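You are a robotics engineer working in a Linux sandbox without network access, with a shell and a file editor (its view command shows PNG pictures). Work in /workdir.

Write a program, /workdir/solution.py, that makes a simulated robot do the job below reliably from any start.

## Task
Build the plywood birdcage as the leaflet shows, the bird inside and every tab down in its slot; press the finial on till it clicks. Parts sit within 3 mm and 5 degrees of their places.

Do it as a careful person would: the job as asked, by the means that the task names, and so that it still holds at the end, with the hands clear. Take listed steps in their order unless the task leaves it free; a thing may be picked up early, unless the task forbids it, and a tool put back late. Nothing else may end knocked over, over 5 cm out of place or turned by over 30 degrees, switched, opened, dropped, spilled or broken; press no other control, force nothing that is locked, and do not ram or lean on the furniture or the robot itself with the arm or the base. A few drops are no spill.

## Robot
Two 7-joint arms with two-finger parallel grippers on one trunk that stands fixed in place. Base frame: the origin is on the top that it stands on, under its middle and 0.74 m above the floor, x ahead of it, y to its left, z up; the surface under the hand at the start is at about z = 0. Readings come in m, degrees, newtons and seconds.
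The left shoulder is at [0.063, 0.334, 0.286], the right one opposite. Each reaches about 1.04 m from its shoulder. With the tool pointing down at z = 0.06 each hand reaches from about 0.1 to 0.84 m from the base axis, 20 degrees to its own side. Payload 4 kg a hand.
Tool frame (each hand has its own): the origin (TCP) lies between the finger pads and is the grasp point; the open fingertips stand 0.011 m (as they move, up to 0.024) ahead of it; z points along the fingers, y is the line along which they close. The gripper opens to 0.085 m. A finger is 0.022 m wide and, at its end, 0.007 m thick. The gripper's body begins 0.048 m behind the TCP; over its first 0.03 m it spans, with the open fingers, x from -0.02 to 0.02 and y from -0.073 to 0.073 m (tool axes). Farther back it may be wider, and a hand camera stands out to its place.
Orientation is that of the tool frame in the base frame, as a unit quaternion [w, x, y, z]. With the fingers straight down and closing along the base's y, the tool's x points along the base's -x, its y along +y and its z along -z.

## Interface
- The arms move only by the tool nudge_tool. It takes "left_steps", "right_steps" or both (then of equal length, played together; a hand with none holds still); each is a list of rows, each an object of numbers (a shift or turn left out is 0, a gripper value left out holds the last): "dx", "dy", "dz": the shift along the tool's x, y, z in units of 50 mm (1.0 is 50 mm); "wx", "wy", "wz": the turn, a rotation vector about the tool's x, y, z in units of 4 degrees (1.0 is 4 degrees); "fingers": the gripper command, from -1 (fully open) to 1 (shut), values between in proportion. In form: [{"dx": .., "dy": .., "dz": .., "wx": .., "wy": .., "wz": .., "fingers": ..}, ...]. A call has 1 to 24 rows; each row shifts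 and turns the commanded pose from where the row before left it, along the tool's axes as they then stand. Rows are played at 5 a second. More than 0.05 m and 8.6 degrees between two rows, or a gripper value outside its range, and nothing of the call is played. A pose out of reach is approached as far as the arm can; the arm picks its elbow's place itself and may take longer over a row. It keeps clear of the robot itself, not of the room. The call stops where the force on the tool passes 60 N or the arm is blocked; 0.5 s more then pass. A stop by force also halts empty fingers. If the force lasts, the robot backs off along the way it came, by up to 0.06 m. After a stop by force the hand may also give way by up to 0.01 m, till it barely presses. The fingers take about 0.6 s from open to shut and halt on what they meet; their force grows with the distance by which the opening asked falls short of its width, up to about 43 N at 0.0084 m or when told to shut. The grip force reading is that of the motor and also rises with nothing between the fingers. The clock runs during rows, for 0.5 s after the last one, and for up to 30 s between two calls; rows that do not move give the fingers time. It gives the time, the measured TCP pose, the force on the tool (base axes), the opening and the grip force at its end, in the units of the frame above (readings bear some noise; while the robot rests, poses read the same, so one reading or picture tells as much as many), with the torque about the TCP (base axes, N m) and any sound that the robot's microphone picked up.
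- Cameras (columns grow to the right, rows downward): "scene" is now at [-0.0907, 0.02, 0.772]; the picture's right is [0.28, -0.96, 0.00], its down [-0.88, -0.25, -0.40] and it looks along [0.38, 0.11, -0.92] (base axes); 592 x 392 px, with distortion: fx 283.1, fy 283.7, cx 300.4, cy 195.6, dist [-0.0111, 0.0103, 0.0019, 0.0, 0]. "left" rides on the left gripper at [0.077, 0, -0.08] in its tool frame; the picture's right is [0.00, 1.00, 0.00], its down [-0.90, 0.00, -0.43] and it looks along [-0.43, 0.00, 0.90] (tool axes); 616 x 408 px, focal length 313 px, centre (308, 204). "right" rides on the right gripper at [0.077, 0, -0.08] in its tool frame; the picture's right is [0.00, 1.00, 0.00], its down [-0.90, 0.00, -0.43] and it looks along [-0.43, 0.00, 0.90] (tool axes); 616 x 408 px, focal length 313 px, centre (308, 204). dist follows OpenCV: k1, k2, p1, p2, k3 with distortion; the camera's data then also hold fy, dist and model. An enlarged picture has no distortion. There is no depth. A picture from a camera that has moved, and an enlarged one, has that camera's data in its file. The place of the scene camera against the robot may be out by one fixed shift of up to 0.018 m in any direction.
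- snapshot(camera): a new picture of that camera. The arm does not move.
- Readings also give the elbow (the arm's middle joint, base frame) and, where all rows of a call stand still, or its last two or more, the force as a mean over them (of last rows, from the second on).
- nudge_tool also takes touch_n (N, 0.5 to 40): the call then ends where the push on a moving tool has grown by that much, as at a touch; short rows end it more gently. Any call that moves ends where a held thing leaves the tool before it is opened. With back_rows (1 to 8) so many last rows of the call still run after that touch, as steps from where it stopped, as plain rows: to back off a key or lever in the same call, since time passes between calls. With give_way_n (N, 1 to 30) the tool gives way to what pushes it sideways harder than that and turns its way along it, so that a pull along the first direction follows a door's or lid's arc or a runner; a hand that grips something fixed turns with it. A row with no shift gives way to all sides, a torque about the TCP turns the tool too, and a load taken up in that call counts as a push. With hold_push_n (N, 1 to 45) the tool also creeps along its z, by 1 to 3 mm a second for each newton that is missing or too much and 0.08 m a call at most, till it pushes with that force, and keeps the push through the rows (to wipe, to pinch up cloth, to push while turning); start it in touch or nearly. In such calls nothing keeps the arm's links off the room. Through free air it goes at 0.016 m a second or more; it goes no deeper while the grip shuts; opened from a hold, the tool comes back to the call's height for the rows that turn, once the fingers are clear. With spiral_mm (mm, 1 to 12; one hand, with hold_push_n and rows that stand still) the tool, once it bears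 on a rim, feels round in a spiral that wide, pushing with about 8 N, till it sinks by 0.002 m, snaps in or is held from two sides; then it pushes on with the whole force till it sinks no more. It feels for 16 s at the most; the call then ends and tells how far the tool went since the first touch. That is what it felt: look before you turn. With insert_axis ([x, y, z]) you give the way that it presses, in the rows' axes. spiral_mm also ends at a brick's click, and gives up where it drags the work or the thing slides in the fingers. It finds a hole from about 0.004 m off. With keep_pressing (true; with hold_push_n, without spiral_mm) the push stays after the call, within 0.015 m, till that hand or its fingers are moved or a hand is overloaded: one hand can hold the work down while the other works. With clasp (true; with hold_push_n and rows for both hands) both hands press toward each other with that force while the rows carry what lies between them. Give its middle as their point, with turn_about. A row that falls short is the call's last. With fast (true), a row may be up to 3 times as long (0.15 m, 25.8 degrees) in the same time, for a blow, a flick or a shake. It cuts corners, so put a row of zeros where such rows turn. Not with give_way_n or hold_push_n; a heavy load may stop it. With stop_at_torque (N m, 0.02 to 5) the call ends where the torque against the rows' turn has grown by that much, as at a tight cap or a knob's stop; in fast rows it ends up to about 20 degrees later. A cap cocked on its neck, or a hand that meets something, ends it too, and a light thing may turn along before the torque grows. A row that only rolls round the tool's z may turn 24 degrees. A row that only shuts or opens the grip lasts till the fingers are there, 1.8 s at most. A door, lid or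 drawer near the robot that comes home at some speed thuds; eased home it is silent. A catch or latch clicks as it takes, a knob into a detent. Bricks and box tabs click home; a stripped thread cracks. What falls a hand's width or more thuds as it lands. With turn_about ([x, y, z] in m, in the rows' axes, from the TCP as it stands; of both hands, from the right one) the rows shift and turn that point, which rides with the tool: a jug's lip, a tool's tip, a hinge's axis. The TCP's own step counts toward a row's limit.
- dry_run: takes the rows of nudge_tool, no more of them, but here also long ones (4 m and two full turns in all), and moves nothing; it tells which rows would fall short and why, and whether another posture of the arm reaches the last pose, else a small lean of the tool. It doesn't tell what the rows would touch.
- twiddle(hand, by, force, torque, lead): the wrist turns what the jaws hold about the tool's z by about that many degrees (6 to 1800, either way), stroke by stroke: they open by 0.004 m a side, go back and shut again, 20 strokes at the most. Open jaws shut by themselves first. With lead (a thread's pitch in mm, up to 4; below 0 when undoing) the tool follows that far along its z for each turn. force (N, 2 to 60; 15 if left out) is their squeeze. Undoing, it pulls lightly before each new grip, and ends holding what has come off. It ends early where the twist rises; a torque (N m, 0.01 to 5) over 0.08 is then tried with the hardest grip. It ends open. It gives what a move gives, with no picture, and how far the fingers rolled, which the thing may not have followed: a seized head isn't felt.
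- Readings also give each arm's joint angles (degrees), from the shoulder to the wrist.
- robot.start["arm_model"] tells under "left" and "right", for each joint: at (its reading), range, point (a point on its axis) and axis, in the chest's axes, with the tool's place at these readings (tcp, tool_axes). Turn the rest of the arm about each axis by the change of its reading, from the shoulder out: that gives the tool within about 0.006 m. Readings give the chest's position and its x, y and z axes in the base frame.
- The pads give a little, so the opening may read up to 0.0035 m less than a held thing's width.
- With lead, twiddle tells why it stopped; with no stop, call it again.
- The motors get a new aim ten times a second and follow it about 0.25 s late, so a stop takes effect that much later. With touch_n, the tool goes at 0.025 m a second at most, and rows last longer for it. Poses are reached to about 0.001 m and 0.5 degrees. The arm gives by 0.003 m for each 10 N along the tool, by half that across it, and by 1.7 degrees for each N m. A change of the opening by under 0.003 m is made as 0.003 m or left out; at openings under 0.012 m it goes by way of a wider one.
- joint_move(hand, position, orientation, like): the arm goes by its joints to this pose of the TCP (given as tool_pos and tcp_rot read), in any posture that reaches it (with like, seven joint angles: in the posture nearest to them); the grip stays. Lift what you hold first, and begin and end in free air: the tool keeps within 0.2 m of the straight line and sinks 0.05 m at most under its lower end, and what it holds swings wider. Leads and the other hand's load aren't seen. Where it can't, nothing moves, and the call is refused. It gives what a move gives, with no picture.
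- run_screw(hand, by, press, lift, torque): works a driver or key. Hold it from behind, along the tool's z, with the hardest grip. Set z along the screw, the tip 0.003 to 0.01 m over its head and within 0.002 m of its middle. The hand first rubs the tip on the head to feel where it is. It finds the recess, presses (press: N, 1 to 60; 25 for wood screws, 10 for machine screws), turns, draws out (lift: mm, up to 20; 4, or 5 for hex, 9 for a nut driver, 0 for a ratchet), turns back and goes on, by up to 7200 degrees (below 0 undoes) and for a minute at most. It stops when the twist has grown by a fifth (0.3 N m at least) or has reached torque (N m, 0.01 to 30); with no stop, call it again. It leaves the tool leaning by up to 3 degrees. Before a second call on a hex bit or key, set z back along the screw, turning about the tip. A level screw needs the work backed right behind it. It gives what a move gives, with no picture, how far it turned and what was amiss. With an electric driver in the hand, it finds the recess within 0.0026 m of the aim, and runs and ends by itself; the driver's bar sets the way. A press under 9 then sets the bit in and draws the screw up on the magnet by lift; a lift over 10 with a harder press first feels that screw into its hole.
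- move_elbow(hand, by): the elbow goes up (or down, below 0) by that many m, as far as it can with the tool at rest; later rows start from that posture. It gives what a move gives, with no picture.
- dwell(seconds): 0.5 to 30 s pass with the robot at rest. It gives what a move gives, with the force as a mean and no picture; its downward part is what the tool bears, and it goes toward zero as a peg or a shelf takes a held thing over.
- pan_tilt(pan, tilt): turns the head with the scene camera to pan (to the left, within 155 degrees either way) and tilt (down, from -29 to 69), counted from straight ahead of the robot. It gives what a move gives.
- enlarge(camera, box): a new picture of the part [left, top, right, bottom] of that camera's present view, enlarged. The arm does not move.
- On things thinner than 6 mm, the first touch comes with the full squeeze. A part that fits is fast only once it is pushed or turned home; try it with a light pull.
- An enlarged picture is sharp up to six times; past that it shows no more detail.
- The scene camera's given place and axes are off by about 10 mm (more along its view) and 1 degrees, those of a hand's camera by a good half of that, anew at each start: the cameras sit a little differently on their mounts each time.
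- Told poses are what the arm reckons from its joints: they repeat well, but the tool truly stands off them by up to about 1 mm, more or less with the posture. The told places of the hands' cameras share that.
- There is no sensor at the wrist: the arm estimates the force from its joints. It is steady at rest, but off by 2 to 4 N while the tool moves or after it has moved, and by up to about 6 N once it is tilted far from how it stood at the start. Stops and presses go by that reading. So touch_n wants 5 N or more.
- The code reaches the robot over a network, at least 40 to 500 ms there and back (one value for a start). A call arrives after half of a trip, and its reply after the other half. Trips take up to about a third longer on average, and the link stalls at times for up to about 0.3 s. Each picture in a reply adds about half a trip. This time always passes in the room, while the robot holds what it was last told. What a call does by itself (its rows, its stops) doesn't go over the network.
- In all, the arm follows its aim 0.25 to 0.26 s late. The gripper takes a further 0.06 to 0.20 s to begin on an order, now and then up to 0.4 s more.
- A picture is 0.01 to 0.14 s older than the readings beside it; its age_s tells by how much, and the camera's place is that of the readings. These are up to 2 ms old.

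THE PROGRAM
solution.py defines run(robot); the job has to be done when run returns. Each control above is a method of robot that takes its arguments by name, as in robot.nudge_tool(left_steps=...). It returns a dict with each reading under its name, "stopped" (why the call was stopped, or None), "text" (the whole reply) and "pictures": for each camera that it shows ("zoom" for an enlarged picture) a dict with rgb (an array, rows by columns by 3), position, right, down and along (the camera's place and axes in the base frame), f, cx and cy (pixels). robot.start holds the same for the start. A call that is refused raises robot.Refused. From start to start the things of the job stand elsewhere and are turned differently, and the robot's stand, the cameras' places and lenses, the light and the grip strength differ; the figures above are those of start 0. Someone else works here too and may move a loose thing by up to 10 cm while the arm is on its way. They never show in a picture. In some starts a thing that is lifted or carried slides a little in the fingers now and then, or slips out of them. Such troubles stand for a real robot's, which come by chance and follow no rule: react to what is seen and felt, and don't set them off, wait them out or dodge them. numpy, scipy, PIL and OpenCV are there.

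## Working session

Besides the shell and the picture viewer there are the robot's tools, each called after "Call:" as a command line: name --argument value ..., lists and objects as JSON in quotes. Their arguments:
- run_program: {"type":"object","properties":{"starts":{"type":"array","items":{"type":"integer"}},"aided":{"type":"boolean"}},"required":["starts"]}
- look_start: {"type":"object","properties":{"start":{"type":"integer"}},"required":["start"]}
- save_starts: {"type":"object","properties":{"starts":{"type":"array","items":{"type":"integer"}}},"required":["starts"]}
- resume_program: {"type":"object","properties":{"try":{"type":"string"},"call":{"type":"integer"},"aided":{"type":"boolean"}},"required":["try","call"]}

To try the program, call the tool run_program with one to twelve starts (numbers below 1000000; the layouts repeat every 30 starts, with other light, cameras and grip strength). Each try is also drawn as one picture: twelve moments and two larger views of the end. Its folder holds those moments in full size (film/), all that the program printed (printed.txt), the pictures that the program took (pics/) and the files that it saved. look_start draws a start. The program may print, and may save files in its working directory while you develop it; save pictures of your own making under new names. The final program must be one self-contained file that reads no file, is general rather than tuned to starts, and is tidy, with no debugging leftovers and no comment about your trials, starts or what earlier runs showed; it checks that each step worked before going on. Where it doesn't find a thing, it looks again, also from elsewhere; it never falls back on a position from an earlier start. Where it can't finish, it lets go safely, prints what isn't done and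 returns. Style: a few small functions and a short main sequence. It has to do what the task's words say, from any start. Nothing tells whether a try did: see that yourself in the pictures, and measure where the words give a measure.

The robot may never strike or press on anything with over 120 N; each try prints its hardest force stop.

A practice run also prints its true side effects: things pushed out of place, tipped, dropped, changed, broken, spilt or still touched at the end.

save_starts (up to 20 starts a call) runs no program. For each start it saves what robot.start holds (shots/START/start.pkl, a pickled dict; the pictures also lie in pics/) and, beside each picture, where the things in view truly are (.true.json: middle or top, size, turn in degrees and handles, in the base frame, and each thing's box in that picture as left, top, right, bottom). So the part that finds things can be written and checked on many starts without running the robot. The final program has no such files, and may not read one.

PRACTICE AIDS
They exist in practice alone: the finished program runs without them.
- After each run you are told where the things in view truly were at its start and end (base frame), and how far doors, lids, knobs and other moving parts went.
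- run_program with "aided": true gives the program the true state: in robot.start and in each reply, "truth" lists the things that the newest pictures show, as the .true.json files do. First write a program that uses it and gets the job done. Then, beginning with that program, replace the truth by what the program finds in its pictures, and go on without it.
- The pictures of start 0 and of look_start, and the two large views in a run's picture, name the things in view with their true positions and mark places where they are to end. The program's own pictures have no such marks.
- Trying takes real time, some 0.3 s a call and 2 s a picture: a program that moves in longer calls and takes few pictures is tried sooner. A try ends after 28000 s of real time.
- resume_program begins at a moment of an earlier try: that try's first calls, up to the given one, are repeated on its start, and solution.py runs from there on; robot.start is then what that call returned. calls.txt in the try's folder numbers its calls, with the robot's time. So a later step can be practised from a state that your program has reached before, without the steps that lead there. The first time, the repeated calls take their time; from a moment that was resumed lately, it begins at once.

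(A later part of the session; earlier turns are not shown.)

```bash
cd /workdir; sed -n 1,480p dev/s3.py
```

```text
# ---------------------------------------------------------------- finding things

REGION = np.array([(x, y, 0) for x in (0, 0.68) for y in (-0.46, 0.52)])     # where the work is done
REACH = 0.88    # how far from the robot a hand can still fetch something


def grid(pitch, z):
    """Places all over the region, at this height."""
    return np.array(list(product(*map(np.arange, REGION[0, :2] + 0.01, REGION[-1, :2], [pitch] * 2), [z])))


def patches(pic, mask, z):
    """The patches of a mask as rectangles at the level z: pose (long side along y) and area."""
    for contour in cv2.findContours(mask.astype(np.uint8), cv2.RETR_EXTERNAL, cv2.CHAIN_APPROX_NONE)[0]:
        middle, (w, h), angle = cv2.minAreaRect(pic.on_plane(contour[:, 0], z)[:, :2].astype(np.float32))
        yield shift(*middle) @ turn(z=angle + 90 * (w > h)), w * h


def likeness(pic, things, thing):
    """How well the picture shows wood and teal where the thing, with its load, has them: -1 to 1."""
    colour, _, number, firsts = render(pic, things)
    own = np.array([False] + [t.rides_on(thing) for t in things])[np.searchsorted(firsts, number, "right")]
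    agreement = np.clip(pic.tint(0, 2) / 0.1, -1, 1) * np.sign(colour[..., 0] - colour[..., 2])
    return agreement[own].sum() / max(1, own.sum())


def best_of(thing, guesses, judge, least=0.0):
    """Puts the thing at each guess, lets `judge` improve and rate it, and keeps the best. Returns its
    rating; if none reaches `least`, the thing stays where it was and the rating is 0."""
    best = 0.0, thing.pose
    for guess in guesses:
        thing.pose = guess
        rating = judge()
        if rating > max(best[0], least):
            best = rating, thing.pose
    rating, thing.pose = best
    return rating


def lookouts(cell):
    """Ways to take a picture of the table: the scene camera, then the hands' cameras from above."""
    yield cell.overview
    for x, y, yaw in ((0.42, 0.12, 180), (0.42, -0.14, 180), (0.28, 0.12, 0), (0.28, -0.14, 0)):
        hand = cell.hands[y < 0]
        cell.use(hand)
        hand.travel(shift(x, y, 0.32) @ turn(z=yaw) @ DOWN)
        yield hand.look


def find(cell, thing, spot):
    if not any(spot(cell, look, thing) for look in lookouts(cell)):
        raise Trouble(f"the {thing.name} was not found")


def spot_base(cell, look, base):
    """Whether the plinth, the stand or the board shows anywhere in a view of the table."""
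    def judge():
        scan(pic, cell.things, base, spread(35, 35, rz=45 if base.name == "plinth" else 12), 5 * MM)
        return scan(pic, cell.things, base, spread(5, 5, rz=4), 2 * MM) * likeness(pic, cell.things, base)
    pic = look(REGION)
    wood = cv2.morphologyEx((np.abs(pic.tint(0, 2)) > 0.14).astype(np.uint8), cv2.MORPH_OPEN, np.ones((5, 5)))
    area, before = np.prod((base.shape.high - base.shape.low)[:2]), level(base.pose)
    places = [T for T, size in patches(pic, wood, 0.015) if 0.7 * area < size]
    if base.name == "plinth":
        guesses = [T @ turn(z=90 * round(heading((inv(T) @ before)[:, 0]) / 90)) for T in places]
    else:
        guesses = [T @ turn(z=a) for T in places for a in (0, 180)]
    return best_of(base, [before] + guesses, judge, 0.3) > 0


def locate(cell, pic, base, span, wanted=None):
    """Finds a base that stands within `span` of where it was believed. Returns the share of its edges found."""
    def judge():
        scan(pic, cell.things, base, spread(6, 6, rz=3), 1.2 * MM, wanted=wanted)
        return fit(pic, cell.things, base, spread(3, 3, 0.3, 0.03, 0.03, 2), 2.5 * MM, wanted=wanted)
    guesses = [level(base.pose)]
    if span > 10 * MM:
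        base.pose = guesses[0]
        scan(pic, cell.things, base, spread(span / MM, span / MM, rz=20), 5 * MM, wanted=wanted)
        guesses, base.pose = guesses + [base.pose], guesses[0]
    return best_of(base, guesses, judge, 0.45)


def viewpoint(hand, place, wrist, offset):
    """A pose with the fingers down, so far from a place in its own frame, and the wrist rolled by about so much."""
    poses = [shift(*place) @ turn(z=yaw) @ DOWN @ shift(*offset) for yaw in range(0, 360, 10)]
    angles, margin = hand.arm.solve(poses)
    return poses[(np.abs(angles[:, 6] - wrist * DEG) + 10 * (margin < 3 * DEG)).argmin()]


def calibrate(cell, hand, plinth):
    """Works out where the hand's camera really sits, from views of the plinth from all round."""
    def misfit(x):
        true = shift(*x[6:8]) @ level(plinth.pose) @ turn(z=x[8] / DEG)
        errors = [amount(inv(true @ shift(z=0.018)) @ told @ motion(x[:6]) @ seen @ shift(z=0.018)) for told, seen in views]
        return np.r_[(errors / spread(1, 1, 1, 0.4, 0.4, 0.4)).ravel(), x[:6] / spread(40, 40, 40, 8, 8, 8)]
    views = []
    cell.use(hand)
    hand.travel(viewpoint(hand, plinth.pose[:3, 3], -135, (0.025, 0, -TRAVEL_HEIGHT)))
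    locate(cell, hand.look(), plinth, 0.11)
    for wrist, aside in product((-135, -45, 45, 135), (-0.06, 0.06)):
        hand.travel(viewpoint(hand, plinth.pose[:3, 3], wrist, (0.025, aside, -0.17)), 0.17)
        pic = hand.look(plinth.extent(20 * MM))
        scan(pic, cell.things, plinth, spread(25, 25, 15, rz=3), 3 * MM)
        if min(fit(pic, cell.things, plinth, spread(20, 20, 20, 2, 2, 2), reach) for reach in (5 * MM, 2 * MM)) > 0.5:
            views.append((pic.pose, inv(pic.pose) @ plinth.pose))
        plinth.pose = level(plinth.pose)
    if len(views) < 6:
        raise Trouble(f"the {hand.side} camera lost sight of the plinth")
    result = least_squares(misfit, np.zeros(9), x_scale=MM)
    if np.abs(result.fun).max() > 2:
        raise Trouble(f"the {hand.side} camera's views of the plinth disagree")
    hand.mount = hand.mount @ motion(result.x[:6])
    plinth.pose = shift(*result.x[6:8]) @ plinth.pose @ turn(z=result.x[8] / DEG)


def align_overview(cell, plinth):
    """Shifts the scene camera so that it shows the plinth where the hands found it."""
    true = plinth.pose
    if not spot_base(cell, cell.overview, plinth) or norm((true - plinth.pose)[:3, 3]) > 0.05:
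        raise Trouble("the scene camera and the hands disagree about the plinth")
    change = shift(*(true - plinth.pose)[:3, 3])
    for name in BASES:
        cell.named(name).pose = change @ cell.named(name).pose
    cell.correction, plinth.pose = change @ cell.correction, true


def map_clutter(cell, pic):
    """Maps whatever else stands on the table: for each place, how far it lies inside such a thing (below 0: outside).
    The table's top is made of the wide plain areas that come near the robot."""
    def wide(mask):
        labels = cv2.connectedComponents(mask.astype(np.uint8), connectivity=4)[1]
        near = sample(labels.astype(np.float32), pixels[axes[0] < 0.45], cv2.INTER_NEAREST).astype(int)
        return np.isin(labels, np.flatnonzero(np.bincount(near.ravel()) * (3 * MM) ** 2 > 0.022)) & (mask > 0)
    axes = np.arange(0, 1.3, 3 * MM), np.arange(-0.9, 0.9, 3 * MM)
    pixels = pic.pixels(apply(inv(pic.pose), np.dstack(np.meshgrid(*axes, [0], indexing="ij"))))
    shade = np.log(cv2.GaussianBlur(pic.rgb.mean(2), (0, 0), 1) + 10)
    table = wide(cv2.erode((np.hypot(*np.gradient(shade)) < 0.018).astype(np.uint8), np.ones((3, 3))))
    known = cv2.dilate(((render(pic, cell.things)[1] > 0) | (pic.yellow > 0.5)).astype(np.uint8), np.ones((9, 9)))
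    free = sample(wide(cv2.dilate(table | known, np.ones((7, 7)))).astype(np.uint8), pixels, cv2.INTER_NEAREST)
    depth = (distance_transform_edt(1 - free) - distance_transform_edt(free)) * 3 * MM
    cell.clutter = RegularGridInterpolator(axes, depth, bounds_error=False, fill_value=-1)


def ground(cell, places):
    """The height of the table, or of the flat top that lies over it, at each place."""
    tops = [thing for thing in map(cell.named, FLAT) if thing.base is not None or thing.name in BASES]
    return np.max([(np.abs(apply(inv(top.pose), places)) < top.shape.high)[..., :2].all(-1) * apply(top.pose, top.shape.high)[2]
                   for top in tops], 0).clip(0)


def resting(tilt, height):
    """The finial over the origin, with its axis tilted and the middle of its weight that many millimetres up."""
    return shift(z=height * MM) @ turn(y=tilt) @ shift(z=-0.011)


LYING = resting(102, 8.8)
FINIAL_RESTS = [LYING, resting(90, 9), resting(0, 11), resting(180, 17)]


def under(cell, finial):
    """The frame on the ground in which the finial rests."""
    place = apply(finial.pose, np.array([0, 0, 0.011]))
    return shift(*place[:2], ground(cell, place)) @ turn(z=heading(finial.pose[:, 1]) - 90)


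def yellow_places(cell, pic):
    """Where something small and yellow rests, other than the bird. The leaflet's drawings of the finial count as clutter."""
    bird, found = pic.pixels(apply(inv(pic.pose) @ cell.named("bird").pose, np.array([(0, 0, 0.047)]))), []
    for z in (0, 0.016, 0.114):
        found += [np.r_[T[:2, 3], z] for T, size in patches(pic, pic.yellow > 0.5, z + 0.01)
                  if 120e-6 < size < 1200e-6 and norm(pic.on_plane(bird, z + 0.01)[0, :2] - T[:2, 3]) > 0.012]
    return [place for place in found if abs(ground(cell, place) - place[2]) < 4 * MM
            and cell.clutter(place[:2]) < 0.011 and place[0] > -0.05 and norm(place) < REACH]


def locate_finial(cell, pic, finial, span):
    """Finds the loose finial within `span` of where it was believed. Returns how well its outline covers the yellow."""
    def judge():
        scan(pic, things, finial, spread(6, 6, rz=23 * (abs(finial.pose[2, 2]) < 0.5)), 0.8 * MM, under(cell, finial))
        fit(pic, things, finial, spread(3, 3, 0.1, 0, 0.3, 10), 1.5 * MM, under(cell, finial))
        _, _, number, firsts = render(pic, things)
        drawn = number >= firsts[-1]
        seen = np.isin(labels, labels[drawn & (labels > 0)])
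        return (drawn & seen).sum() / max(1, (drawn | seen).sum())
    things, here = [cell.working.tool, *map(cell.named, FLAT), finial], under(cell, finial)
    labels = cv2.connectedComponents((pic.yellow > 0.5).astype(np.uint8))[1]
    guesses = [here @ rest for rest in FINIAL_RESTS if abs(rest[2, 2] - finial.pose[2, 2]) < 0.5]
    if span > 10 * MM:
        rests = [turn(z=yaw) @ LYING for yaw in range(0, 360, 45)] + FINIAL_RESTS[2:]
        guesses = [shift(*place[:2], ground(cell, place)) @ rest
                   for place in yellow_places(cell, pic) if norm(place[:2] - here[:2, 3]) < span for rest in rests]
    return best_of(finial, guesses, judge, 0.55)


def spot_finial(cell, look, finial):
    """Whether the finial rests anywhere in a view of the table."""
    guesses = [shift(*place) @ LYING for place in yellow_places(cell, look(REGION))]
    return best_of(finial, guesses, lambda: locate_finial(cell, look(finial.extent(0.03)), finial, 0.025)) > 0


def flat(name):
    """The pose in which a cut part lies flat with its middle at the origin."""
    return (np.eye(4) if name == "roof frame" else inv(UPRIGHT)) @ shift(*-(SHAPES[name].low + SHAPES[name].high) / 2)


def lying(part, angles=(0,), step=15):
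    """Poses in which the part rests over the origin: tilted by these angles from lying flat, and turned every way."""
    if part.name == "finial":
        return [turn(z=yaw) @ LYING for yaw in range(0, 360, step)]
    tilts = {tilt for a in angles for tilt in ((a, 0), (-a, 0), (0, a), (0, -a))}
    poses = [turn(z=yaw) @ turn(*tilt) @ turn(y=face) @ flat(part.name)
             for yaw, tilt, face in product(range(0, 360, step), tilts, (0, 180) if part.name == "bird" else (0,))]
    return [shift(z=-apply(T, part.shape.point)[:, 2].min()) @ T for T in poses]


def bed(cell, part):
    """A frame under a fallen part, at a height between the table and the tops of the bases.
    Over the plinth, the roof frame can only lie on the walls."""
    aloft = part.name == "roof frame" and norm((part.middle - cell.named("plinth").middle)[:2]) < 0.045
    return shift(*part.middle[:2], 0.113 if aloft else max(ground(cell, part.middle), 0.014) - 0.005)


def wobbled(part):
    """The part's pose, a little higher or lower and tipped every way."""
    return [shift(*part.middle) @ motion(spread(0, 0, *change)) @ shift(*-part.middle) @ part.pose
            for change in product((0, -10, 10), (0, -8, 8), (0, -8, 8))]


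def locate_fallen(cell, pic, part, span, guesses=()):
    """Finds a fallen part within `span` of one of the guesses, or with none, of where it was believed.
    Returns the share of its edges found."""
    def edge_on():      # in a wide search, any straight line would pass for the part
        return span > 10 * MM and abs(unit(apply(flat(part.name) @ inv(part.pose), pic.pose[:3, 3]))[2]) < 0.2

    def lowest():
        return apply(part.pose, part.shape.point)[:, 2].min()

    def judge():
        tolerance, height = max(span / 10, 1.2 * MM), lowest()
        if edge_on() or scan(pic, things, part, spread(span / MM, span / MM, rz=7), tolerance, shift(*part.middle)) < 0.3:
            return 0.0
        for reach in (span / 6, 2 * MM):
            share = fit(pic, things, part, spread(1, 1, 0.7, 0.7, 0.7, 1) * span / (3 * MM), reach, shift(*part.middle))
        return share * (-5 * MM < lowest() < height + 0.02) * (not edge_on())
    things = [cell.working.tool, part]
    return best_of(part, guesses or [part.pose], judge, 0.55 if guesses else 0.4)


def bed_down(cell, pic, part):
    """One view tells depth poorly: lets a fallen part sink and tip to rest, if the ground is that near, and fits it again."""
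    points, frame = apply(part.pose, part.shape.point), shift(*part.middle)
    gaps, (x, y, _) = points[:, 2] - ground(cell, points), (points - part.middle).T
    gaps, limits = np.where(gaps < -6 * MM, points[:, 2], gaps), spread(z=6, rx=7, ry=7)[2:5]
    rest = linprog([1, 0, 0], np.c_[-np.ones(len(x)), -y, x], gaps, bounds=np.c_[-limits, limits])
    if rest.success and (np.abs(rest.x) < 0.99 * limits).all():
        part.pose = frame @ motion([0, 0, *rest.x, 0]) @ inv(frame) @ part.pose
        fit(pic, [cell.working.tool, part], part, spread(3, 3, 0.05, 0.1, 0.1, 2), 4 * MM, shift(*part.middle))


def changes(cell, job, before):
    """Where the scene camera shows something new in the part's colour, the likeliest place first."""
    pic, shape, places = cell.overview(REGION), job.part.shape, grid(0.01, 0.015)
    new = np.abs(cv2.GaussianBlur(pic.rgb - before.rgb, (0, 0), 1)).max(2) > 0.15 * pic.grey.mean()
    new &= cv2.dilate(render(pic, job.berths[:1])[1], np.ones((7, 7))) == 0
    red, _, blue = shape.colour[0]
    new = cv2.erode(new.astype(np.float32), np.ones((2, 2))) * np.exp(-((pic.tint(0, 2) - (red - blue) / (red + blue)) / 0.3) ** 2)
    new = cv2.GaussianBlur(new, (0, 0), 0.25 * pic.f * norm(shape.high - shape.low))
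    weight = sample(new, pic.pixels(apply(inv(pic.pose), places))[None])[0] * (cell.clutter(places[:, :2]) < 0.011)
    weight *= (weight > 0.015) / (0.1 + norm(places - job.part.middle, axis=1))
    while weight.any():
        place = places[weight.argmax()]
        weight *= norm(places - place, axis=1) > 0.05
        yield place


def look_down(cell, part, wrist=0, aside=0.0):
    """A hand's picture from above of where the part is believed to be, taken so much farther from the plinth."""
    hand, away = cell.hands[int(part.middle[1] < 0)], unit(part.middle - cell.named("plinth").middle + (MM, 0, 0))
    cell.use(hand)
    hand.travel(viewpoint(hand, np.r_[part.middle[:2] + aside * unit(away[:2]), 0], wrist, (0.02, 0, -TRAVEL_HEIGHT)))
    return hand.look(part.extent(0.035) if part.name == "finial" else part.middle + 0.085 * np.c_[box(2, 2), np.zeros(4)])


def search_finial(cell, finial):
    if finial.middle[0] < 0 or not locate_finial(cell, look_down(cell, finial), finial, 0.04):
        find(cell, finial, spot_finial)
        if not locate_finial(cell, look_down(cell, finial), finial, 0.04):
            raise Trouble("the finial is not where it was")


def search(cell, job):
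    """Finds a loose part, lying or else leaning, and makes sure of it in a second view.
    Notes if it has dropped into its seat or back into its home."""
    part, home, seat = job.part, job.berths[0], job.places[0]
    places = [*islice(changes(cell, job, job.before), 3), part.middle, seat.middle, home.middle,
              *islice(changes(cell, job, cell.untouched), 2)]
    for (angles, wrist), place in product((((0, 18), 0), ((38, 55, 70, 85), 0), ((55, 70, 85), 90)), places):
        part.pose = shift(*place - part.middle) @ part.pose
        rests = [bed(cell, part) @ rest for rest in lying(part, angles)]
        if (locate_fallen(cell, look_down(cell, part, wrist), part, 0.03, rests)
                and locate_fallen(cell, look_down(cell, part, wrist, 0.07), part, 6 * MM, wobbled(part))):
            for berth in filter(part.coincides, job.berths):
                part.put(berth.base, berth.pose)
            return
    part.put(home.base, home.pose)
    raise Trouble(f"the {part.name} was not found")


def sight(cell, hand, thing, span, wanted=None):
    """Looks for a thing that is not held, with whatever it stands on. Returns the picture."""
    pic, root = hand.look(None if span > 10 * MM else thing.extent(30 * MM)), thing.root
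    if not (locate(cell, pic, root, span, wanted) if root.name in BASES else
            (locate_finial if root.name == "finial" else locate_fallen)(cell, pic, root, span)):
        raise Trouble(f"the {root.name} is not where it was")
    return pic


# ---------------------------------------------------------------- choosing a grip

@dataclass(eq=False)
class Handling:
    """How a kind of part is held and put in. Lengths are in millimetres, in the part's frame."""
    grips: list                 # tool poses, the best first
    width: float                # between the fingers
    turns: tuple = (0,)         # degrees about the upright by which the seated part may be turned
    pegs: list = ()             # the points that enter the seat first; with none, the part is just set down
    play: tuple = (0.4, 0.4)    # how far they may be off, along x and y
    depth: float = 0            # how far the part then sinks
    clear: float = 0            # the height at which it is clear of its seat
    beside: tuple = None        # a place beside the seat where it comes to rest
    aside: tuple = (0, 0, 0)    # where the tool goes, in its own frame, to see the seat past the part
    proud: float = 2.2          # how far it may stand proud of its seat when it is let go
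    stands: bool = False        # whether it stands on a flat top between open fingers
    spins: tuple = (0,)         # degrees about its axis by which the part may be taken to be turned
    gape: float = 14            # how much wider than the part the fingers open
    low: bool = False           # whether the part is pinched off the ground
    offsets: tuple = ((0, 0), (0, 0), (0, 0), (1.2, 0), (-1.2, 0), (0, 1), (0, -1), (2.2, 0), (-2.2, 0))    # of each try


def pinches(places, leans):
    """Grips across the faces of an upright part, with the middle of the pads' hold at these places."""
    return [shift(x * MM, 0, z * MM) @ turn(y=lean) @ turn(z=flip) @ DOWN @ shift(z=-0.012)
            for lean in leans for x, z in places for flip in (0, 180)]


def off_ground(name, frames, width, gape, leans):
    """The handling of a lying part. The frames lie on the ground under the places where it is pinched,
    with x toward its top; the fingers lean that way, and their corners come down to the ground."""
    grips = [frame @ shift(-0.011 * np.cos(lean * DEG) * np.clip(lean / 45, -1, 1), 0, 0.011 * abs(np.sin(lean * DEG)) + 0.002)
             @ turn(y=lean) @ turn(z=flip) @ DOWN @ shift(z=-fingertip(width * MM))
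             for lean in leans for frame in frames for flip in (0, 180)]
    return replace(HANDLING[name], grips=grips, width=width, turns=(0,), beside=None, aside=(0, 0, 0),
                   proud=4, gape=gape, low=True, offsets=[(0, y) for y in (0, 0, 1.2, -1.2, 2.4, -2.4)])


def by_rim(name):
    """The handling of a cut part that stands on edge: it is pinched across its faces, from any side."""
    grips = []
    for frame in (inv(flat(name)) @ turn(z=a) for a in range(0, 360, 30)):
        points = apply(inv(frame), SHAPES[name].point)
        x, y, _ = points[(points[:, 0] - 0.3 * np.abs(points[:, 1])).argmax()]
        grips += [frame @ shift(x + 0.008, y) @ turn(y=-90) @ turn(z=flip) for flip in (90, -90)]
    return Handling(grips, 6 if name in ("bird", "roof frame") else 4)


def faces(places, thickness):
    """Frames on the ground under these places of a part that lies on its front or its back."""
    return [place @ turn(z=a) @ turn(x=-90) @ turn(z=-90) @ shift(z=-thickness * MM / 2) for place in places for a in (0, 180)]


def bands(angles):
    """Such frames under an arch, so many degrees up from its feet."""
    return faces([turn(z=a) @ shift(0.0415 * np.cos(t * DEG), 0, 0.038 * np.sin(t * DEG)) @ turn(y=-t)
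                  for t in angles for a in (0, 180)], 4)


WALL = Handling(pinches([(0, 75)], (0, 12, -12)) + pinches([(0, 75), (20, 77), (-20, 77)], (18, -18, 24, -24, 36, -36)),
                4, (0, 180), [(-21, 0, -13), (21, 0, -13)], (0.6, 0.45), 13, 13, (6, 6, 13), stands=True)
ARCH = Handling(pinches([(0, 40)], (0, 12, -12)),
                4, (0, 180), [(-41.5, 0, -5), (41.5, 0, -5)], (0.6, 0.35), 5, 5, (0, 8, 5), stands=True)
HANDLING = {
    "bird": Handling(pinches([(0, 46)], (0, 12, -12)), 6, (0,), [(0, 0, -9)], (0.4, 0.4), 9, 9, (6, 6, 9)),
    "door": WALL,
    "side": WALL,
    "roof frame": Handling([turn(z=a) @ shift(0, 0.04, 0.0185) @ turn(z=flip) @ DOWN
                            for a in (0, 90, 180, 270) for flip in (0, 180)], 28, (0, 180),
                           np.c_[np.vstack(fourfold(np.array([(20, 42)]))), np.zeros(4)], (0.4, 0.4), 7, 7, (6, 6, 7), (0, 110, 0)),
    "slotted arch": ARCH,
    "spiked arch": replace(ARCH, grips=pinches([(18, 34), (-18, 34)], (0,)), clear=20, beside=(0, 42, 5)),
    "finial": Handling([shift(z=fingertip(0.018) + 0.001) @ DOWN], 18, range(0, 360, 30), [(0, 0, 0)], (0.4, 0.4), 9, 9,
                       proud=5, spins=range(0, 360, 30)),
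}
WALL_HOLDS = [(faces([shift(z=z * MM) for z in (75, 55, 30)], 4), 78, 7), (faces([shift(z=-0.013)], 4), 44, 12)]
ARCH_HOLDS = [(bands([40]), 18.3, 8), (bands([15, 65]), 19, 10)]
HOLDS = {       # on lying parts: frames, width and gape. The first hold serves to raise the part.
    "bird": [(faces([shift(z=0.016)], 12), 12, 12), (faces([shift(-0.001, 0, 0.054)], 6), 48, 12),
             (faces([shift(0.016, 0, 0.0475) @ turn(y=90)], 6), 25, 12), (faces([shift(0.004, 0, 0.0255) @ turn(y=90)], 6), 69, 12)],
    "door": WALL_HOLDS,
    "side": WALL_HOLDS,
    "roof frame": [([turn(z=a) @ shift(y=0.04) for a in (0, 90, 180, 270)], 28, 12)],
    "slotted arch": ARCH_HOLDS,
    "spiked arch": ARCH_HOLDS,
    "finial": [([inv(LYING) @ shift(0.002)], 18, 14), ([inv(LYING) @ shift(x * MM) for x in (-4, -10, 6)], 18, 10),
               ([inv(LYING) @ shift(0.003) @ turn(z=a) for a in range(0, 180, 12)], 28, 10)],
}
RAISING = {name: off_ground(name, *holds[0], (0,) if name == "roof frame" else (45, 55, 35)) for name, holds in HOLDS.items()}
RAISING["bird"].turns, RAISING["finial"].turns, RAISING["finial"].spins = range(0, 180, 45), range(0, 360, 30), (0,)
RAISING["finial"].pegs = RAISING["roof frame"].pegs = ()
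LAYING = {name: [replace(off_ground(name, *hold, (0, 20, -20) if k else (0, 20, -20, 45, -45)), pegs=())
                 for k, hold in enumerate(holds)] for name, holds in HOLDS.items()}
TOPPLING = {name: by_rim(name) for name in HOLDS if name != "finial"}


@dataclass(eq=False)
class Job:
    """A part, the places where it may go, and the way chosen to put it there."""
    part: Thing
    places: list                # stand-ins for the part
    guide: list                 # the things by which the seat is sighted, if not by its base
    how: Handling
    berths: list = ()           # all the places that hold such a part up, its home first
    before: Picture = None      # the table as the job began
    tried: list = field(default_factory=list)

    def __post_init__(self):
        self.seats = [place.at(place.base, place.local @ turn(z=a)) for place in self.places for a in self.how.turns]
        self.opening = (self.how.width + self.how.gape) * MM
        self.hand = self.grip = self.seat = self.origin = None

    @property
    def base(self):
        return self.seat.base

    @property
    def held(self):
        return self.hand is not None and self.part.base is self.hand.tool

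    def goal(self, height=0.0):
        """The part's pose so many millimetres over its seat."""
        return shift(z=height * MM) @ self.seat.pose

    def over(self, height):
        """The tool's pose that holds the part there."""
        return self.goal(height) @ inv(self.part.local)

    def beside(self, height):
        """The part's pose at that height, a little outside its seat."""
        x, y, _ = np.array(self.how.beside) * MM
        return self.goal(height) @ shift(x, -y if inv(self.seat.local)[1, 3] > 0 else y)

    def aside(self, grip):
        """The tool's way aside; across the fingers it leads to the side where the part sticks out."""
        x, y, z = np.array(self.how.aside) * MM
        return shift(x, y * np.sign(inv(grip)[1, 3]), z)


WIDE_BERTH = {"door": 4, "side": 4, "roof frame": 10}   # millimetres: walls lean in their slots, the roof lies loose


def hand_balls(gap):
    """Balls (x, y, z, radius) in the tool's frame that fill the fingers, the body, the camera and the wrist."""
    g, tip = gap / 2 / MM, fingertip(gap) / MM
    finger = [(x, g + 3.5, tip - z, 3.5) for x in (-7.5, 0, 7.5) for z in (3.5, 10)]
    finger += [(x, g + 8, tip - 10, 5) for x in (-4, 4)]
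    finger += [(0, g + 7, tip - 18, 10), (0, g + 11, tip - 34, 13), (0, g + 20, tip - 55, 17), (0, 50, -63, 22)]
    half = finger + [(0, 20, -63, 22), (77, 28, -88, 23), (77, 28, -133, 23)]
    wrist = [(77, 0, -88, 23)] + [(0, 0, z, 48) for z in range(-115, -330, -40)]
    return np.array(half + [(x, -y, z, r) for x, y, z, r in half] + wrist) * MM


def from_kit(cell, part, points):
    """How far each point is from the robot's columns and from the kit, this part left out. Flat things count
    as solid down to the table, so that the way up is always free."""
    columns = [np.zeros(2)] + [hand.arm.point[1, :2] for hand in cell.hands]
    distances = [norm(points[..., :2] - column, axis=-1) - 0.075 for column in columns]
    for thing in cell.things[len(cell.hands):]:
        if thing is not part:
```

```bash
cd /workdir; sed -n 480,970p dev/s3.py
```

```text
        if thing is not part:
            local, shape = apply(inv(thing.pose), points), thing.shape
            distance = (norm(local - local.clip(shape.low - (0, 0, 1), shape.high), axis=-1) if thing.name in FLAT else
                        shape.tree.query(local, distance_upper_bound=0.1)[0])
            distances.append(distance - WIDE_BERTH.get(thing.name, 0) * MM)
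    return np.min(distances, 0)


def from_clutter(cell, points):
    """How far each point is from the clutter. That lies within its outline as the scene camera saw it,
    and is taken to be no steeper in front than a leaning leaflet."""
    eye, z = cell.lens.pose[:3, 3], points[..., 2:].clip(0, 0.5)
    away, nearer = points[..., :2] - eye[:2], 1 - z / eye[2]
    foot = points[..., :2] - unit(away) * np.maximum(z - 0.016, 0) / 2.4
    return -np.minimum(0.9 * cell.clutter(foot), nearer[..., 0] * cell.clutter(eye[:2] + away / nearer))


def room(cell, part, poses, balls, clutter):
    """For each tool pose, the least distance of the balls from other things, in radii. The clutter
    is known only roughly, so it never counts for less than 0.8."""
    centres = np.array([apply(T, balls[:, :3]) for T in poses])
    ratio = (np.minimum(centres[..., 2], from_kit(cell, part, centres)) / balls[:, 3]).min(1)
    if clutter:
        rough = (from_clutter(cell, centres) / balls[:, 3]).min(1)
        ratio = np.minimum(ratio, np.maximum(rough, 0.8 + 0.2 / (5 - 4 * np.minimum(rough, 1))))
    return ratio


def merit(cell, job, hand, poses, aside=np.eye(4)):
    """How well a hand reaches each tool pose and the way there: 1 at best, below 0 where it can't."""
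    poses, rating, balls = np.array(poses), np.ones(len(poses)), hand_balls(job.opening)
    for back in (0, 1, 0.15, 0.4):
        free = np.flatnonzero(rating > 0)
        if len(free):
            ratio = room(cell, job.part, poses[free] @ motion(back * amount(BACK)), balls, job.how.low)
            rating[free] = np.minimum(rating[free], (ratio - 0.79) / 0.36)
    free = np.flatnonzero(rating > 0)
    if len(free):
        way = [pose for T in poses[free] for pose in (T, raised(T @ BACK), T @ aside, raised(T @ aside))]
        angles, margin = hand.arm.solve(way)
        wraps = np.ptp(angles.reshape(-1, 4, 7), axis=1).max(1) > 2.5
        rating[free] = np.minimum(rating[free], margin.reshape(-1, 4).min(1) / (18 * DEG) - 20 * wraps)
    return rating


def ratings(cell, job, poses):
    """For each hand, grip, pose and seat: how well the part can be taken from that pose to that seat."""
    table = np.zeros((len(cell.hands), len(job.how.grips), len(poses), len(job.seats)))
    for (h, hand), (k, grip) in product(enumerate(cell.hands), enumerate(job.how.grips)):
        taking = merit(cell, job, hand, np.array(poses) @ grip)
        if taking.max() > 0 and job.seats:
            placing = merit(cell, job, hand, [seat.pose @ grip for seat in job.seats], job.aside(grip))
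            table[h, k] = np.minimum(taking[:, None], placing)
    return table


def plan(cell, job, least):
    """Chooses the hand, the grip and the seat; what was tried in vain counts for less. Returns whether any choice will do."""
    def appeal(choice):
        h, k, p, s = choice
        way = amount(inv(poses[p]) @ job.seats[s].pose)
        return (table[h, k, p, s] + 0.08 * (cell.hands[h] is cell.working) - 0.08 * np.sqrt(k)
                - 0.8 * norm(way[:3]) - 0.025 * norm(way[3:]))
    poses = [job.part.pose @ turn(z=a) for a in job.how.spins]
    table = ratings(cell, job, poses)
    for how, h, k, place in job.tried:
        if how is job.how and norm(place - job.part.middle) < 6 * MM:
            table[h] *= 0.85
            table[h, k] *= 0.85
    if (table > least).any():
        h, k, p, s = max(zip(*np.nonzero(table > least)), key=appeal)
        job.hand, job.grip, job.part.pose, job.seat = cell.hands[h], job.how.grips[k], poses[p], job.seats[s]
        job.tried.append((job.how, h, k, job.part.middle))
    return (table > least).any()


def spare_places(cell, job, rests):
    """Poses on the bare table, near the part and in one of these rests, from which the job can be done with ease."""
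    part, spots = job.part, grid(0.04, 0.01)
    need = norm(part.shape.high - part.shape.low) / 2 + 0.012
    spots = spots[(np.minimum(from_kit(cell, part, spots), from_clutter(cell, spots)) > need) & (spots[:, 0] > 0.15)]
    cramped = np.maximum(0.16 - norm(spots - cell.named("plinth").middle, axis=1), 0)
    spots, found = spots[(norm(spots - part.middle, axis=1) + 6 * cramped).argsort()], []
    for k in range(0, len(spots), 10):
        poses = [shift(x, y) @ rest @ turn(z=a) for x, y, _ in spots[k:k + 10] for rest in rests for a in job.how.spins]
        best = ratings(cell, job, poses).max((0, 1, 3), initial=0).reshape(-1, len(job.how.spins)).max(1)
        found += [T for T, rating in zip(poses[::len(job.how.spins)], best) if rating > 0.6]
        if len(found) >= 8:
            break
    return [part.at(None, T) for T in found]


def moves(cell, job):
    """The job, then moves toward it for a loose part, each with the least rating that it must have. The finial
    is stood up on the table, any other part in a berth; with no room for that, it is first laid elsewhere.
    A part that stands on edge is put down there at a slant, and so comes to lie."""
    yield job, 0.15
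    part, how = job.part, RAISING[job.part.name]
    if part.base is None:
        vacant = [berth for berth in job.berths if all(norm(thing.middle - berth.middle) > 0.02 for thing in cell.things
                                                       if thing is not part and thing.base is not None)]
        places = vacant if len(how.pegs) else job.berths[:2] or spare_places(cell, job, [shift(z=0.004)])
        raising = replace(job, places=places, guide=(), how=how)
        yield raising, 0.35
        places = spare_places(cell, raising, lying(part, step=30))
        yield from ((replace(job, places=places, how=how), 0.15) for how in LAYING[part.name])
        if part.name in TOPPLING:
            spots = {tuple(place.middle[:2].round(3)) for place in places}
            places = [part.at(None, shift(*spot) @ rest) for spot in spots for rest in lying(part, [50], 90)]
            yield replace(job, places=places, how=TOPPLING[part.name]), 0.15


def next_move(cell, job):
    """The first move that has room to spare, or else the first that only just fits."""
    for spare in (1, 0):
        for move, least in moves(cell, job):
            if plan(cell, move, spare * least):
                return move
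    job.part.put(None, job.part.pose)       # so that it is looked at afresh
    raise Trouble(f"no hand can take the {job.part.name}")


# ---------------------------------------------------------------- handling the parts

PATIENCE = 1500     # seconds after which a step is not tried again


def grasp(job):
    """Goes the last way to the part, grips it and lifts it a little."""
    hand, part, grip = job.hand, job.part, job.grip
    hand.move(part.pose @ grip, step=8 * MM, touch_n=8)
    if hand.off(part.pose @ grip) > 3.5 * MM:
        raise Trouble(f"the fingers did not get down to the {part.name}")
    if job.how.low:
        hand.move(shift(z=-0.007) @ hand.pose, step=2 * MM, touch_n=6)
    hand.fingers(0)
    if not min(job.how.width - 3.5, 0.5 * job.how.width) < hand.gap / MM < 1.1 * job.how.width + 1.5:
        raise Trouble(f"the {part.name} was missed")
    part.put(hand.tool, hand.pose @ motion(amount(inv(hand.pose) @ part.pose @ grip) * [1, 0, 1, 0, 1, 0]) @ inv(grip))
    hand.go(shift(z=0.03) @ hand.pose, step=8 * MM)


def locate_in_berth(cell, pic, part):
    """Finds how the part sits on its base. Returns whether it is there."""
    def judge():
        scan(pic, cell.things, part, spread(6, 6, rz=5) if part.name == "roof frame" else spread(rx=4, ry=2), 0.8 * MM)
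        return fit(pic, cell.things, part, spread(0.5, 0.5, 0.3, 0.5, 0.5, 0.5), 1.5 * MM)
    return (best_of(part, [part.pose], judge, 0.5)
            or best_of(part, [part.pose @ turn(x=a) for a in range(-32, 33, 8)], judge, 0.4)) > 0


def pick(cell, job):
    """Looks at the part, and at its base from high up and from close by, and takes it."""
    hand, part, grip = job.hand, job.part, job.grip
    others = [thing for thing in cell.things if thing.rides_on(part.root) and thing is not part]
    cell.use(hand)
    hand.fingers(job.opening)
    if part.base:
        hand.travel(raised(part.pose @ grip @ BACK))
        sight(cell, hand, part, 0.12, others)
        if merit(cell, job, hand, [part.pose @ grip])[0] < -0.05:
            raise Trouble(f"the {part.name} has been moved")
    hand.travel(raised(part.pose @ grip @ BACK))
    hand.go(part.pose @ grip @ BACK, **({} if part.base else {"touch_n": 10}))
    pic, job.origin = sight(cell, hand, part, 6 * MM, others), part.at(part.base, part.local)
    if part.base and not locate_in_berth(cell, pic, part):
        part.put(None, part.pose)
        raise Trouble(f"the {part.name} is not in its place")
    if part.base is None and part.name != "finial":
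        bed_down(cell, pic, part)
    hand.go(part.pose @ grip @ shift(z=-0.04), within=1.2 * MM)
    grasp(job)


def carry(cell, job, goal):
    """Takes the held part to over a tool pose, no higher than it has to."""
    hand, load = job.hand, apply(job.part.local, job.part.shape.point[::15])
    balls = np.vstack([hand_balls(hand.gap), np.c_[load, np.zeros(len(load))]]) + (0, 0, 0, 0.025)
    cell.use(hand)
    direct = hand.way(hand.pose, goal)
    for height in np.linspace(0.04, TRAVEL_HEIGHT, 12):
        way = hand.arm.eased([raised(T, height) for T in direct])
        if room(cell, job.part, way, balls, True).min() > 1:
            break
    hand.go(*way, within=4 * MM)


def let_go(job, seat):
    job.hand.fingers(job.opening)
    job.part.put(seat.base, seat.pose)
    job.hand.go(job.hand.pose @ BACK, step=0.02)


def set_down(cell, job, seat):
    """Carries the held part to a place, lowers it till it or the fingers touch, and lets go."""
    hand, goal = job.hand, seat.pose @ inv(job.part.local)
    carry(cell, job, shift(z=0.025) @ goal)
    hand.move(shift(z=0.025) @ goal, step=0.02, touch_n=10)
    for force in (7, 12):
        if (hand.pose - goal)[2, 3] > 2 * MM:
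            hand.move(shift(z=-0.004) @ goal, step=2.5 * MM, touch_n=force)
    let_go(job, seat)


def lower(job, height, force):
    """Lets the held part straight down till it touches, at most to 6 mm under `height`. Returns
    its height over its seat, in millimetres."""
    def now():
        return (job.part.pose - job.goal())[2, 3] / MM
    job.hand.move(shift(z=(height - 6 - now()) * MM) @ job.hand.pose, step=2.5 * MM, touch_n=force)
    return now()


def feel_slide(job):
    """Sets the held part down beside its seat, to feel how far it has slid in the fingers."""
    part, height = job.part, job.how.beside[2]
    job.hand.go(job.beside(job.how.clear + 33) @ inv(part.local), step=0.02, touch_n=10)
    slide = lower(job, height, 7) - height - 0.5
    if slide < -5:
        raise Trouble(f"the {part.name} met nothing beside its seat")
    part.pose = shift(z=-slide * MM) @ part.pose


def regrip(cell, job):
    """Lets the part that rests beside its seat right itself between the open fingers, turns them
    to see it on the slant, and takes it afresh."""
    hand, part, rest = job.hand, job.part, job.beside(job.how.beside[2])
    hand.fingers(job.opening)
    part.put(job.base, rest)
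    views = [hand.pose @ turn(z=a) for a in (-25, 25)]
    hand.go(views[merit(cell, job, hand, views).argmax()], touch_n=10)
    pic, foot = hand.look(part.extent(15 * MM)), rest @ shift(z=part.shape.low[2])
    scan(pic, cell.things, part, spread(12, rx=4), 0.6 * MM, foot)
    if fit(pic, cell.things, part, spread(1, 0.5, 0.1, 1, 0.1, 1), 1.5 * MM, foot) < 0.4:
        part.put(None, rest)
        raise Trouble(f"the {part.name} has fallen over")
    part.pose = rest @ shift((inv(rest) @ part.pose)[0, 3])
    grasp(job)


def sight_seat(cell, job):
    """Measures the seat in a picture that shows the part as well. Returns the picture."""
    guide = job.guide or [job.base]
    pic = job.hand.look(np.vstack([thing.extent(10 * MM) for thing in (job.part, *guide)]))
    if not locate(cell, pic, job.base.root, 5 * MM, guide):
        raise Trouble(f"the {job.base.root.name} is not where it was")
    return pic


def measure_plate(cell, job, afresh):
    """Measures the seat, and how the part hangs in the fingers. One that is held off its middle turns as it slides."""
    hand, part = job.hand, job.part
    feel_slide(job)
    lopsided = abs(job.grip[0, 3]) > 1 * MM
    if job.how.stands and (afresh or lopsided and norm((part.local @ job.grip)[:3, 3]) > 2.2 * MM):
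        regrip(cell, job)
        feel_slide(job)
    hand.go(shift(z=0.012) @ hand.pose, job.over(job.how.clear + 12) @ job.aside(job.grip), step=0.02)
    pic, frame = sight_seat(cell, job), shift(*(hand.pose - part.pose)[:3, 3]) @ part.pose
    if job.how.stands:      # seen on edge, it shows only how it sits across the fingers
        fit(pic, cell.things, part, spread(y=0.2, rx=0.2, rz=0.2), 0.8 * MM, frame)
    else:
        scan(pic, cell.things, part, spread(3, ry=3), 0.4 * MM, frame)
        fit(pic, cell.things, part, spread(0.5, 0.2, 0.05, 0.2, 0.5, 0.2), 0.8 * MM, frame)


def measure_raised(cell, job, afresh):
    """Measures the seat, and how a part that was pinched off the ground hangs in the fingers."""
    job.hand.go(job.over(job.how.clear + 25), step=0.02, touch_n=10)
    pic, frame = sight_seat(cell, job), job.hand.pose @ shift(z=fingertip(job.hand.gap))
    scan(pic, cell.things, job.part, spread(8, 0, 8, ry=10), 1.2 * MM, frame)
    for reach in (3 * MM, 1 * MM):
        fit(pic, cell.things, job.part, spread(2, 0.5, 2, 2, 2, 2), reach, frame)


def measure_finial(cell, job, afresh):
    """Measures the spike, and how far the finial has slid down in the fingers."""
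    job.hand.go(job.over(36), step=0.02, touch_n=10)
    pic = sight_seat(cell, job)
    fit(pic, cell.things, job.base, spread(0.2, 0.1), 1 * MM)
    scan(pic, cell.things, job.part, spread(z=11), 0.5 * MM)


def settle(job, height, offset):
    """Brings the held part's pegs over their seat. The arm moves in steps of about a millimetre, so
    this tries neighbouring steps till one is near enough."""
    hand, pegs, play = job.hand, np.array(job.how.pegs) * MM, np.array(job.how.play) * MM
    goal, push = job.goal(height) @ shift(*np.array(offset) * MM), hand.push
    for k in range(14):
        error = inv(goal) @ job.part.pose
        miss, twist = apply(error, pegs) - pegs, amount(error)[3:]
        if (np.abs(miss[:, :2]) < play * (1 + 0.12 * k)).all() and abs(miss[:, 2].mean()) < 1.2 * MM and norm(twist) < 0.8 * DEG:
            return
        back = np.r_[-miss.mean(0), -twist * (np.abs(twist) > 0.3 * DEG)]
        if norm(back[:3]) < 1.2 * MM:
            back[:3] = 0.7 * back[:3] + np.r_[0.6 * play * (np.cos(2.4 * k), np.sin(2.4 * k)), 0]
        about = goal @ shift(*pegs.mean(0) + miss.mean(0))
        if hand.move(about @ motion(back) @ inv(about) @ hand.pose, step=5 * MM, touch_n=6) or hand.push > push + 6:
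            return


def insert(cell, job):
    """Carries the held part to its seat, lines it up and lets it down; where it misses, it tries close by."""
    hand, how, before = job.hand, job.how, job.goal()
    measure = measure_raised if how.low else measure_plate if how.beside else measure_finial
    carry(cell, job, job.over(how.clear + 40) @ job.aside(job.grip))
    if not how.low:
        sight(cell, hand, job.base, 0.12)
    if norm((job.goal() - before)[:3, 3]) > 0.01:
        carry(cell, job, job.over(how.clear + 40) @ job.aside(job.grip))
    for k, offset in enumerate(job.how.offsets):
        measure(cell, job, afresh=k in (2, 5))
        hand.go(job.over(how.clear + 8), step=0.02)
        for height in sorted({how.clear, how.depth}, reverse=True):
            settle(job, height + 4, offset)
        if any(lower(job, 0, force) < how.proud for force in (7, 12)):
            return let_go(job, job.seat)
        hand.go(shift(z=(how.clear + 5) * MM) @ hand.pose, step=5 * MM)
    set_down(cell, job, job.origin)
    raise Trouble(f"the {job.part.name} does not go in")


def press(cell, job):
    """Presses the finial down with the shut fingertips till it clicks."""
    hand, above = job.hand, job.goal(42) @ job.grip
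    for force in (15, 22, 30):
        if not cell.clicked:
            hand.go(above, step=0.02, touch_n=10)
            hand.fingers(0)
            hand.move(shift(z=-(19 + 0.35 * force) * MM) @ above, step=2.5 * MM, touch_n=force)
            hand.go(above, step=0.02)
    hand.fingers(job.opening)


def sits_right(cell, job):
    """Looks from aside whether the part sits in its seat as it should."""
    hand, part, start = job.hand, job.part, job.goal(70) @ job.grip
    views = [start @ shift(y=y) for y in (-0.07, 0.07)]
    hand.go(start, views[hand.arm.solve(views)[1].argmax()])
    pic, part.pose = hand.look(np.vstack([job.base.extent(8 * MM), part.extent(12 * MM)])), job.goal()
    locate(cell, pic, part.root, 4 * MM, [t for t in cell.things if t.rides_on(job.base) and t is not part])
    scan(pic, cell.things, part, spread(z=job.how.depth), 0.5 * MM)
    share = fit(pic, cell.things, part, spread(0.3, 0.2, 1, 0.7, 0.7, 3 if part.name == "bird" else 0.3), 1.5 * MM)
    error = amount(inv(job.goal()) @ part.pose)
    seated = share > 0.35 and abs(error[2]) < 2 * MM and norm(error[3:]) < 3.5 * DEG
    if seated:
        part.pose = job.goal()
    return seated


def finish(cell, job):
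    """Presses the part home if it is the finial, and checks it. Returns whether the job is done."""
    if job.hand.off(job.goal() @ job.grip @ BACK) > 0.02:
        cell.use(job.hand)
        job.hand.travel(raised(job.goal() @ job.grip @ job.aside(job.grip)))
        sight(cell, job.hand, job.base, 0.12)
    if job.part.name != "finial":
        return sits_right(cell, job)
    press(cell, job)
    if not cell.clicked and sits_right(cell, job):
        raise Trouble("the finial did not click")
    return cell.clicked


def put_in(cell, job, last_move=True):
    """Takes a job on from wherever it stands, through as many moves as it needs; the last one may be left out."""
    part = job.part
    job.before = job.before or cell.overview(REGION)
    for _ in range(5):
        if part.base is None:
            search_finial(cell, part) if part.name == "finial" else search(cell, job)
        if not (cell.move and cell.move.held):
            if part.base and any(map(part.coincides, job.seats)) and finish(cell, job):
                return
            cell.move, cell.clicked = next_move(cell, job), False
            if cell.move is job and not last_move:
                return
            pick(cell, cell.move)
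        if len(cell.move.how.pegs):
            insert(cell, cell.move)
        else:
            set_down(cell, cell.move, cell.move.seat)
    raise Trouble(f"the {part.name} is not in yet")


def regroup(cell):
    """After a step has failed: sees to the grip, gets the hands out of the way and finds the bases afresh."""
    hand, move = cell.working, cell.move
    if move and move.held:
        move.hand.fingers(0)
        if move.hand.gap < 0.8 * MM:
            below = [seat for seat in (move.seat, move.origin) if norm((seat.pose - move.part.pose)[:2, 3]) < 0.01]
            move.part.put(*((below[0].base, below[0].pose) if below else (None, move.part.pose)))
    if move and not move.held and hand is move.hand:
        hand.fingers(max(hand.gap, move.opening))
        hand.move(hand.pose @ BACK, step=0.02)
    pic = cell.overview(REGION)
    for base in map(cell.named, BASES):
        before = base.pose
        locate(cell, pic, base, 0.12)
        if norm((base.pose - before)[:3, 3]) < 15 * MM:     # the hands' cameras have measured it better
            base.pose = before


def persist(cell, step, *arguments, attempts=15):
    """Does a step, in several attempts if need be."""
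    end = cell.clock + PATIENCE
    for _ in range(attempts):
        try:
            if cell.upset:
                regroup(cell)
            cell.upset = False
            return step(cell, *arguments)
        except (Trouble, ValueError, cv2.error) as trouble:
            cell.upset = True
            print(f"Setback: {trouble}.")
        if cell.clock > end:
            break
    raise Trouble("too many setbacks")


def withdraw(cell):
    """Sets down whatever is held, and parks the hands."""
    if cell.move and cell.move.held:
        set_down(cell, cell.move, cell.move.origin)
    for hand in cell.hands:
        hand.park()


# ---------------------------------------------------------------- the job

def unpack(cell):
    """Sets up the models of the kit as it comes. Returns the leaflet's steps."""
    def step(part, base, seat, guide=()):
        return Job(part, [part.at(base, seat)], guide, HANDLING[part.name])
    board, stand, plinth = (cell.add(name, None, shift(x=-1) @ turn(z=-90)) for name in BASES)
    walls = [cell.add("side" if k else "door", stand, shift(0, -0.09 + 0.06 * k, 0.018)) for k in range(4)]
    bird, roof, slotted, spiked = (cell.add(name, board, shift(*np.array(place) * MM)) for name, place in (
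        ("bird", (-25, 7.5, 14)), ("roof frame", (0, -82.5, 22)),
        ("slotted arch", (0, 62.5, 14)), ("spiked arch", (0, 122.5, 14))))
    jobs = [step(bird, plinth, shift(z=0.018)),
            *(step(wall, plinth, turn(z=a) @ shift(0, -0.042, 0.018)) for wall, a in zip(walls, (0, 90, 270, 180))),
            step(roof, plinth, shift(z=0.108), walls),
            step(slotted, roof, shift(z=0.006)),
            step(spiked, roof, shift(z=0.006) @ turn(z=90))]
    for job in jobs:
        alike = [job] + [other for other in jobs if other is not job and other.how.pegs is job.how.pegs]
        job.berths = [job.part.at(place.base, place.local @ turn(z=a))
                      for other in alike for place in (other.part, *other.places) for a in (0, 180)]
    return jobs + [step(cell.add("finial", None, shift(x=-1)), spiked, shift(z=0.048), [roof, slotted, spiked])]


def survey(cell):
    """Finds the kit, and gets the three cameras to agree with the arms."""
    plinth = cell.named("plinth")
    for hand in cell.hands:
        persist(cell, lambda _: hand.swing(PARKED))
    for name in BASES:
        persist(cell, find, cell.named(name), spot_base)
    for hand in cell.hands:
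        persist(cell, calibrate, hand, plinth)
    persist(cell, align_overview, plinth)
    cell.untouched = cell.overview(REGION)
    map_clutter(cell, cell.untouched)
    spot_finial(cell, cell.overview, cell.named("finial"))


def ready_finial(cell, job):
    """Stands the finial up while there is no cage to knock against. If that fails, it is left for its own step."""
    top = job.part.at(cell.named("plinth"), shift(z=0.162))
    with suppress(Trouble):
        persist(cell, put_in, replace(job, places=[top], tried=[]), False, attempts=4)


def run(robot):
    cell = Cell(robot)
    jobs = unpack(cell)
    try:
        survey(cell)
        ready_finial(cell, jobs[-1])
        while jobs:
            persist(cell, put_in, jobs[0])
            print(f"The {jobs.pop(0).part.name} is in.")
    except Trouble as trouble:
        print(f"Stopped: {trouble}. Not done: {', '.join(job.part.name for job in jobs)}.")
    with suppress(Trouble):
        persist(cell, withdraw, attempts=3)
```

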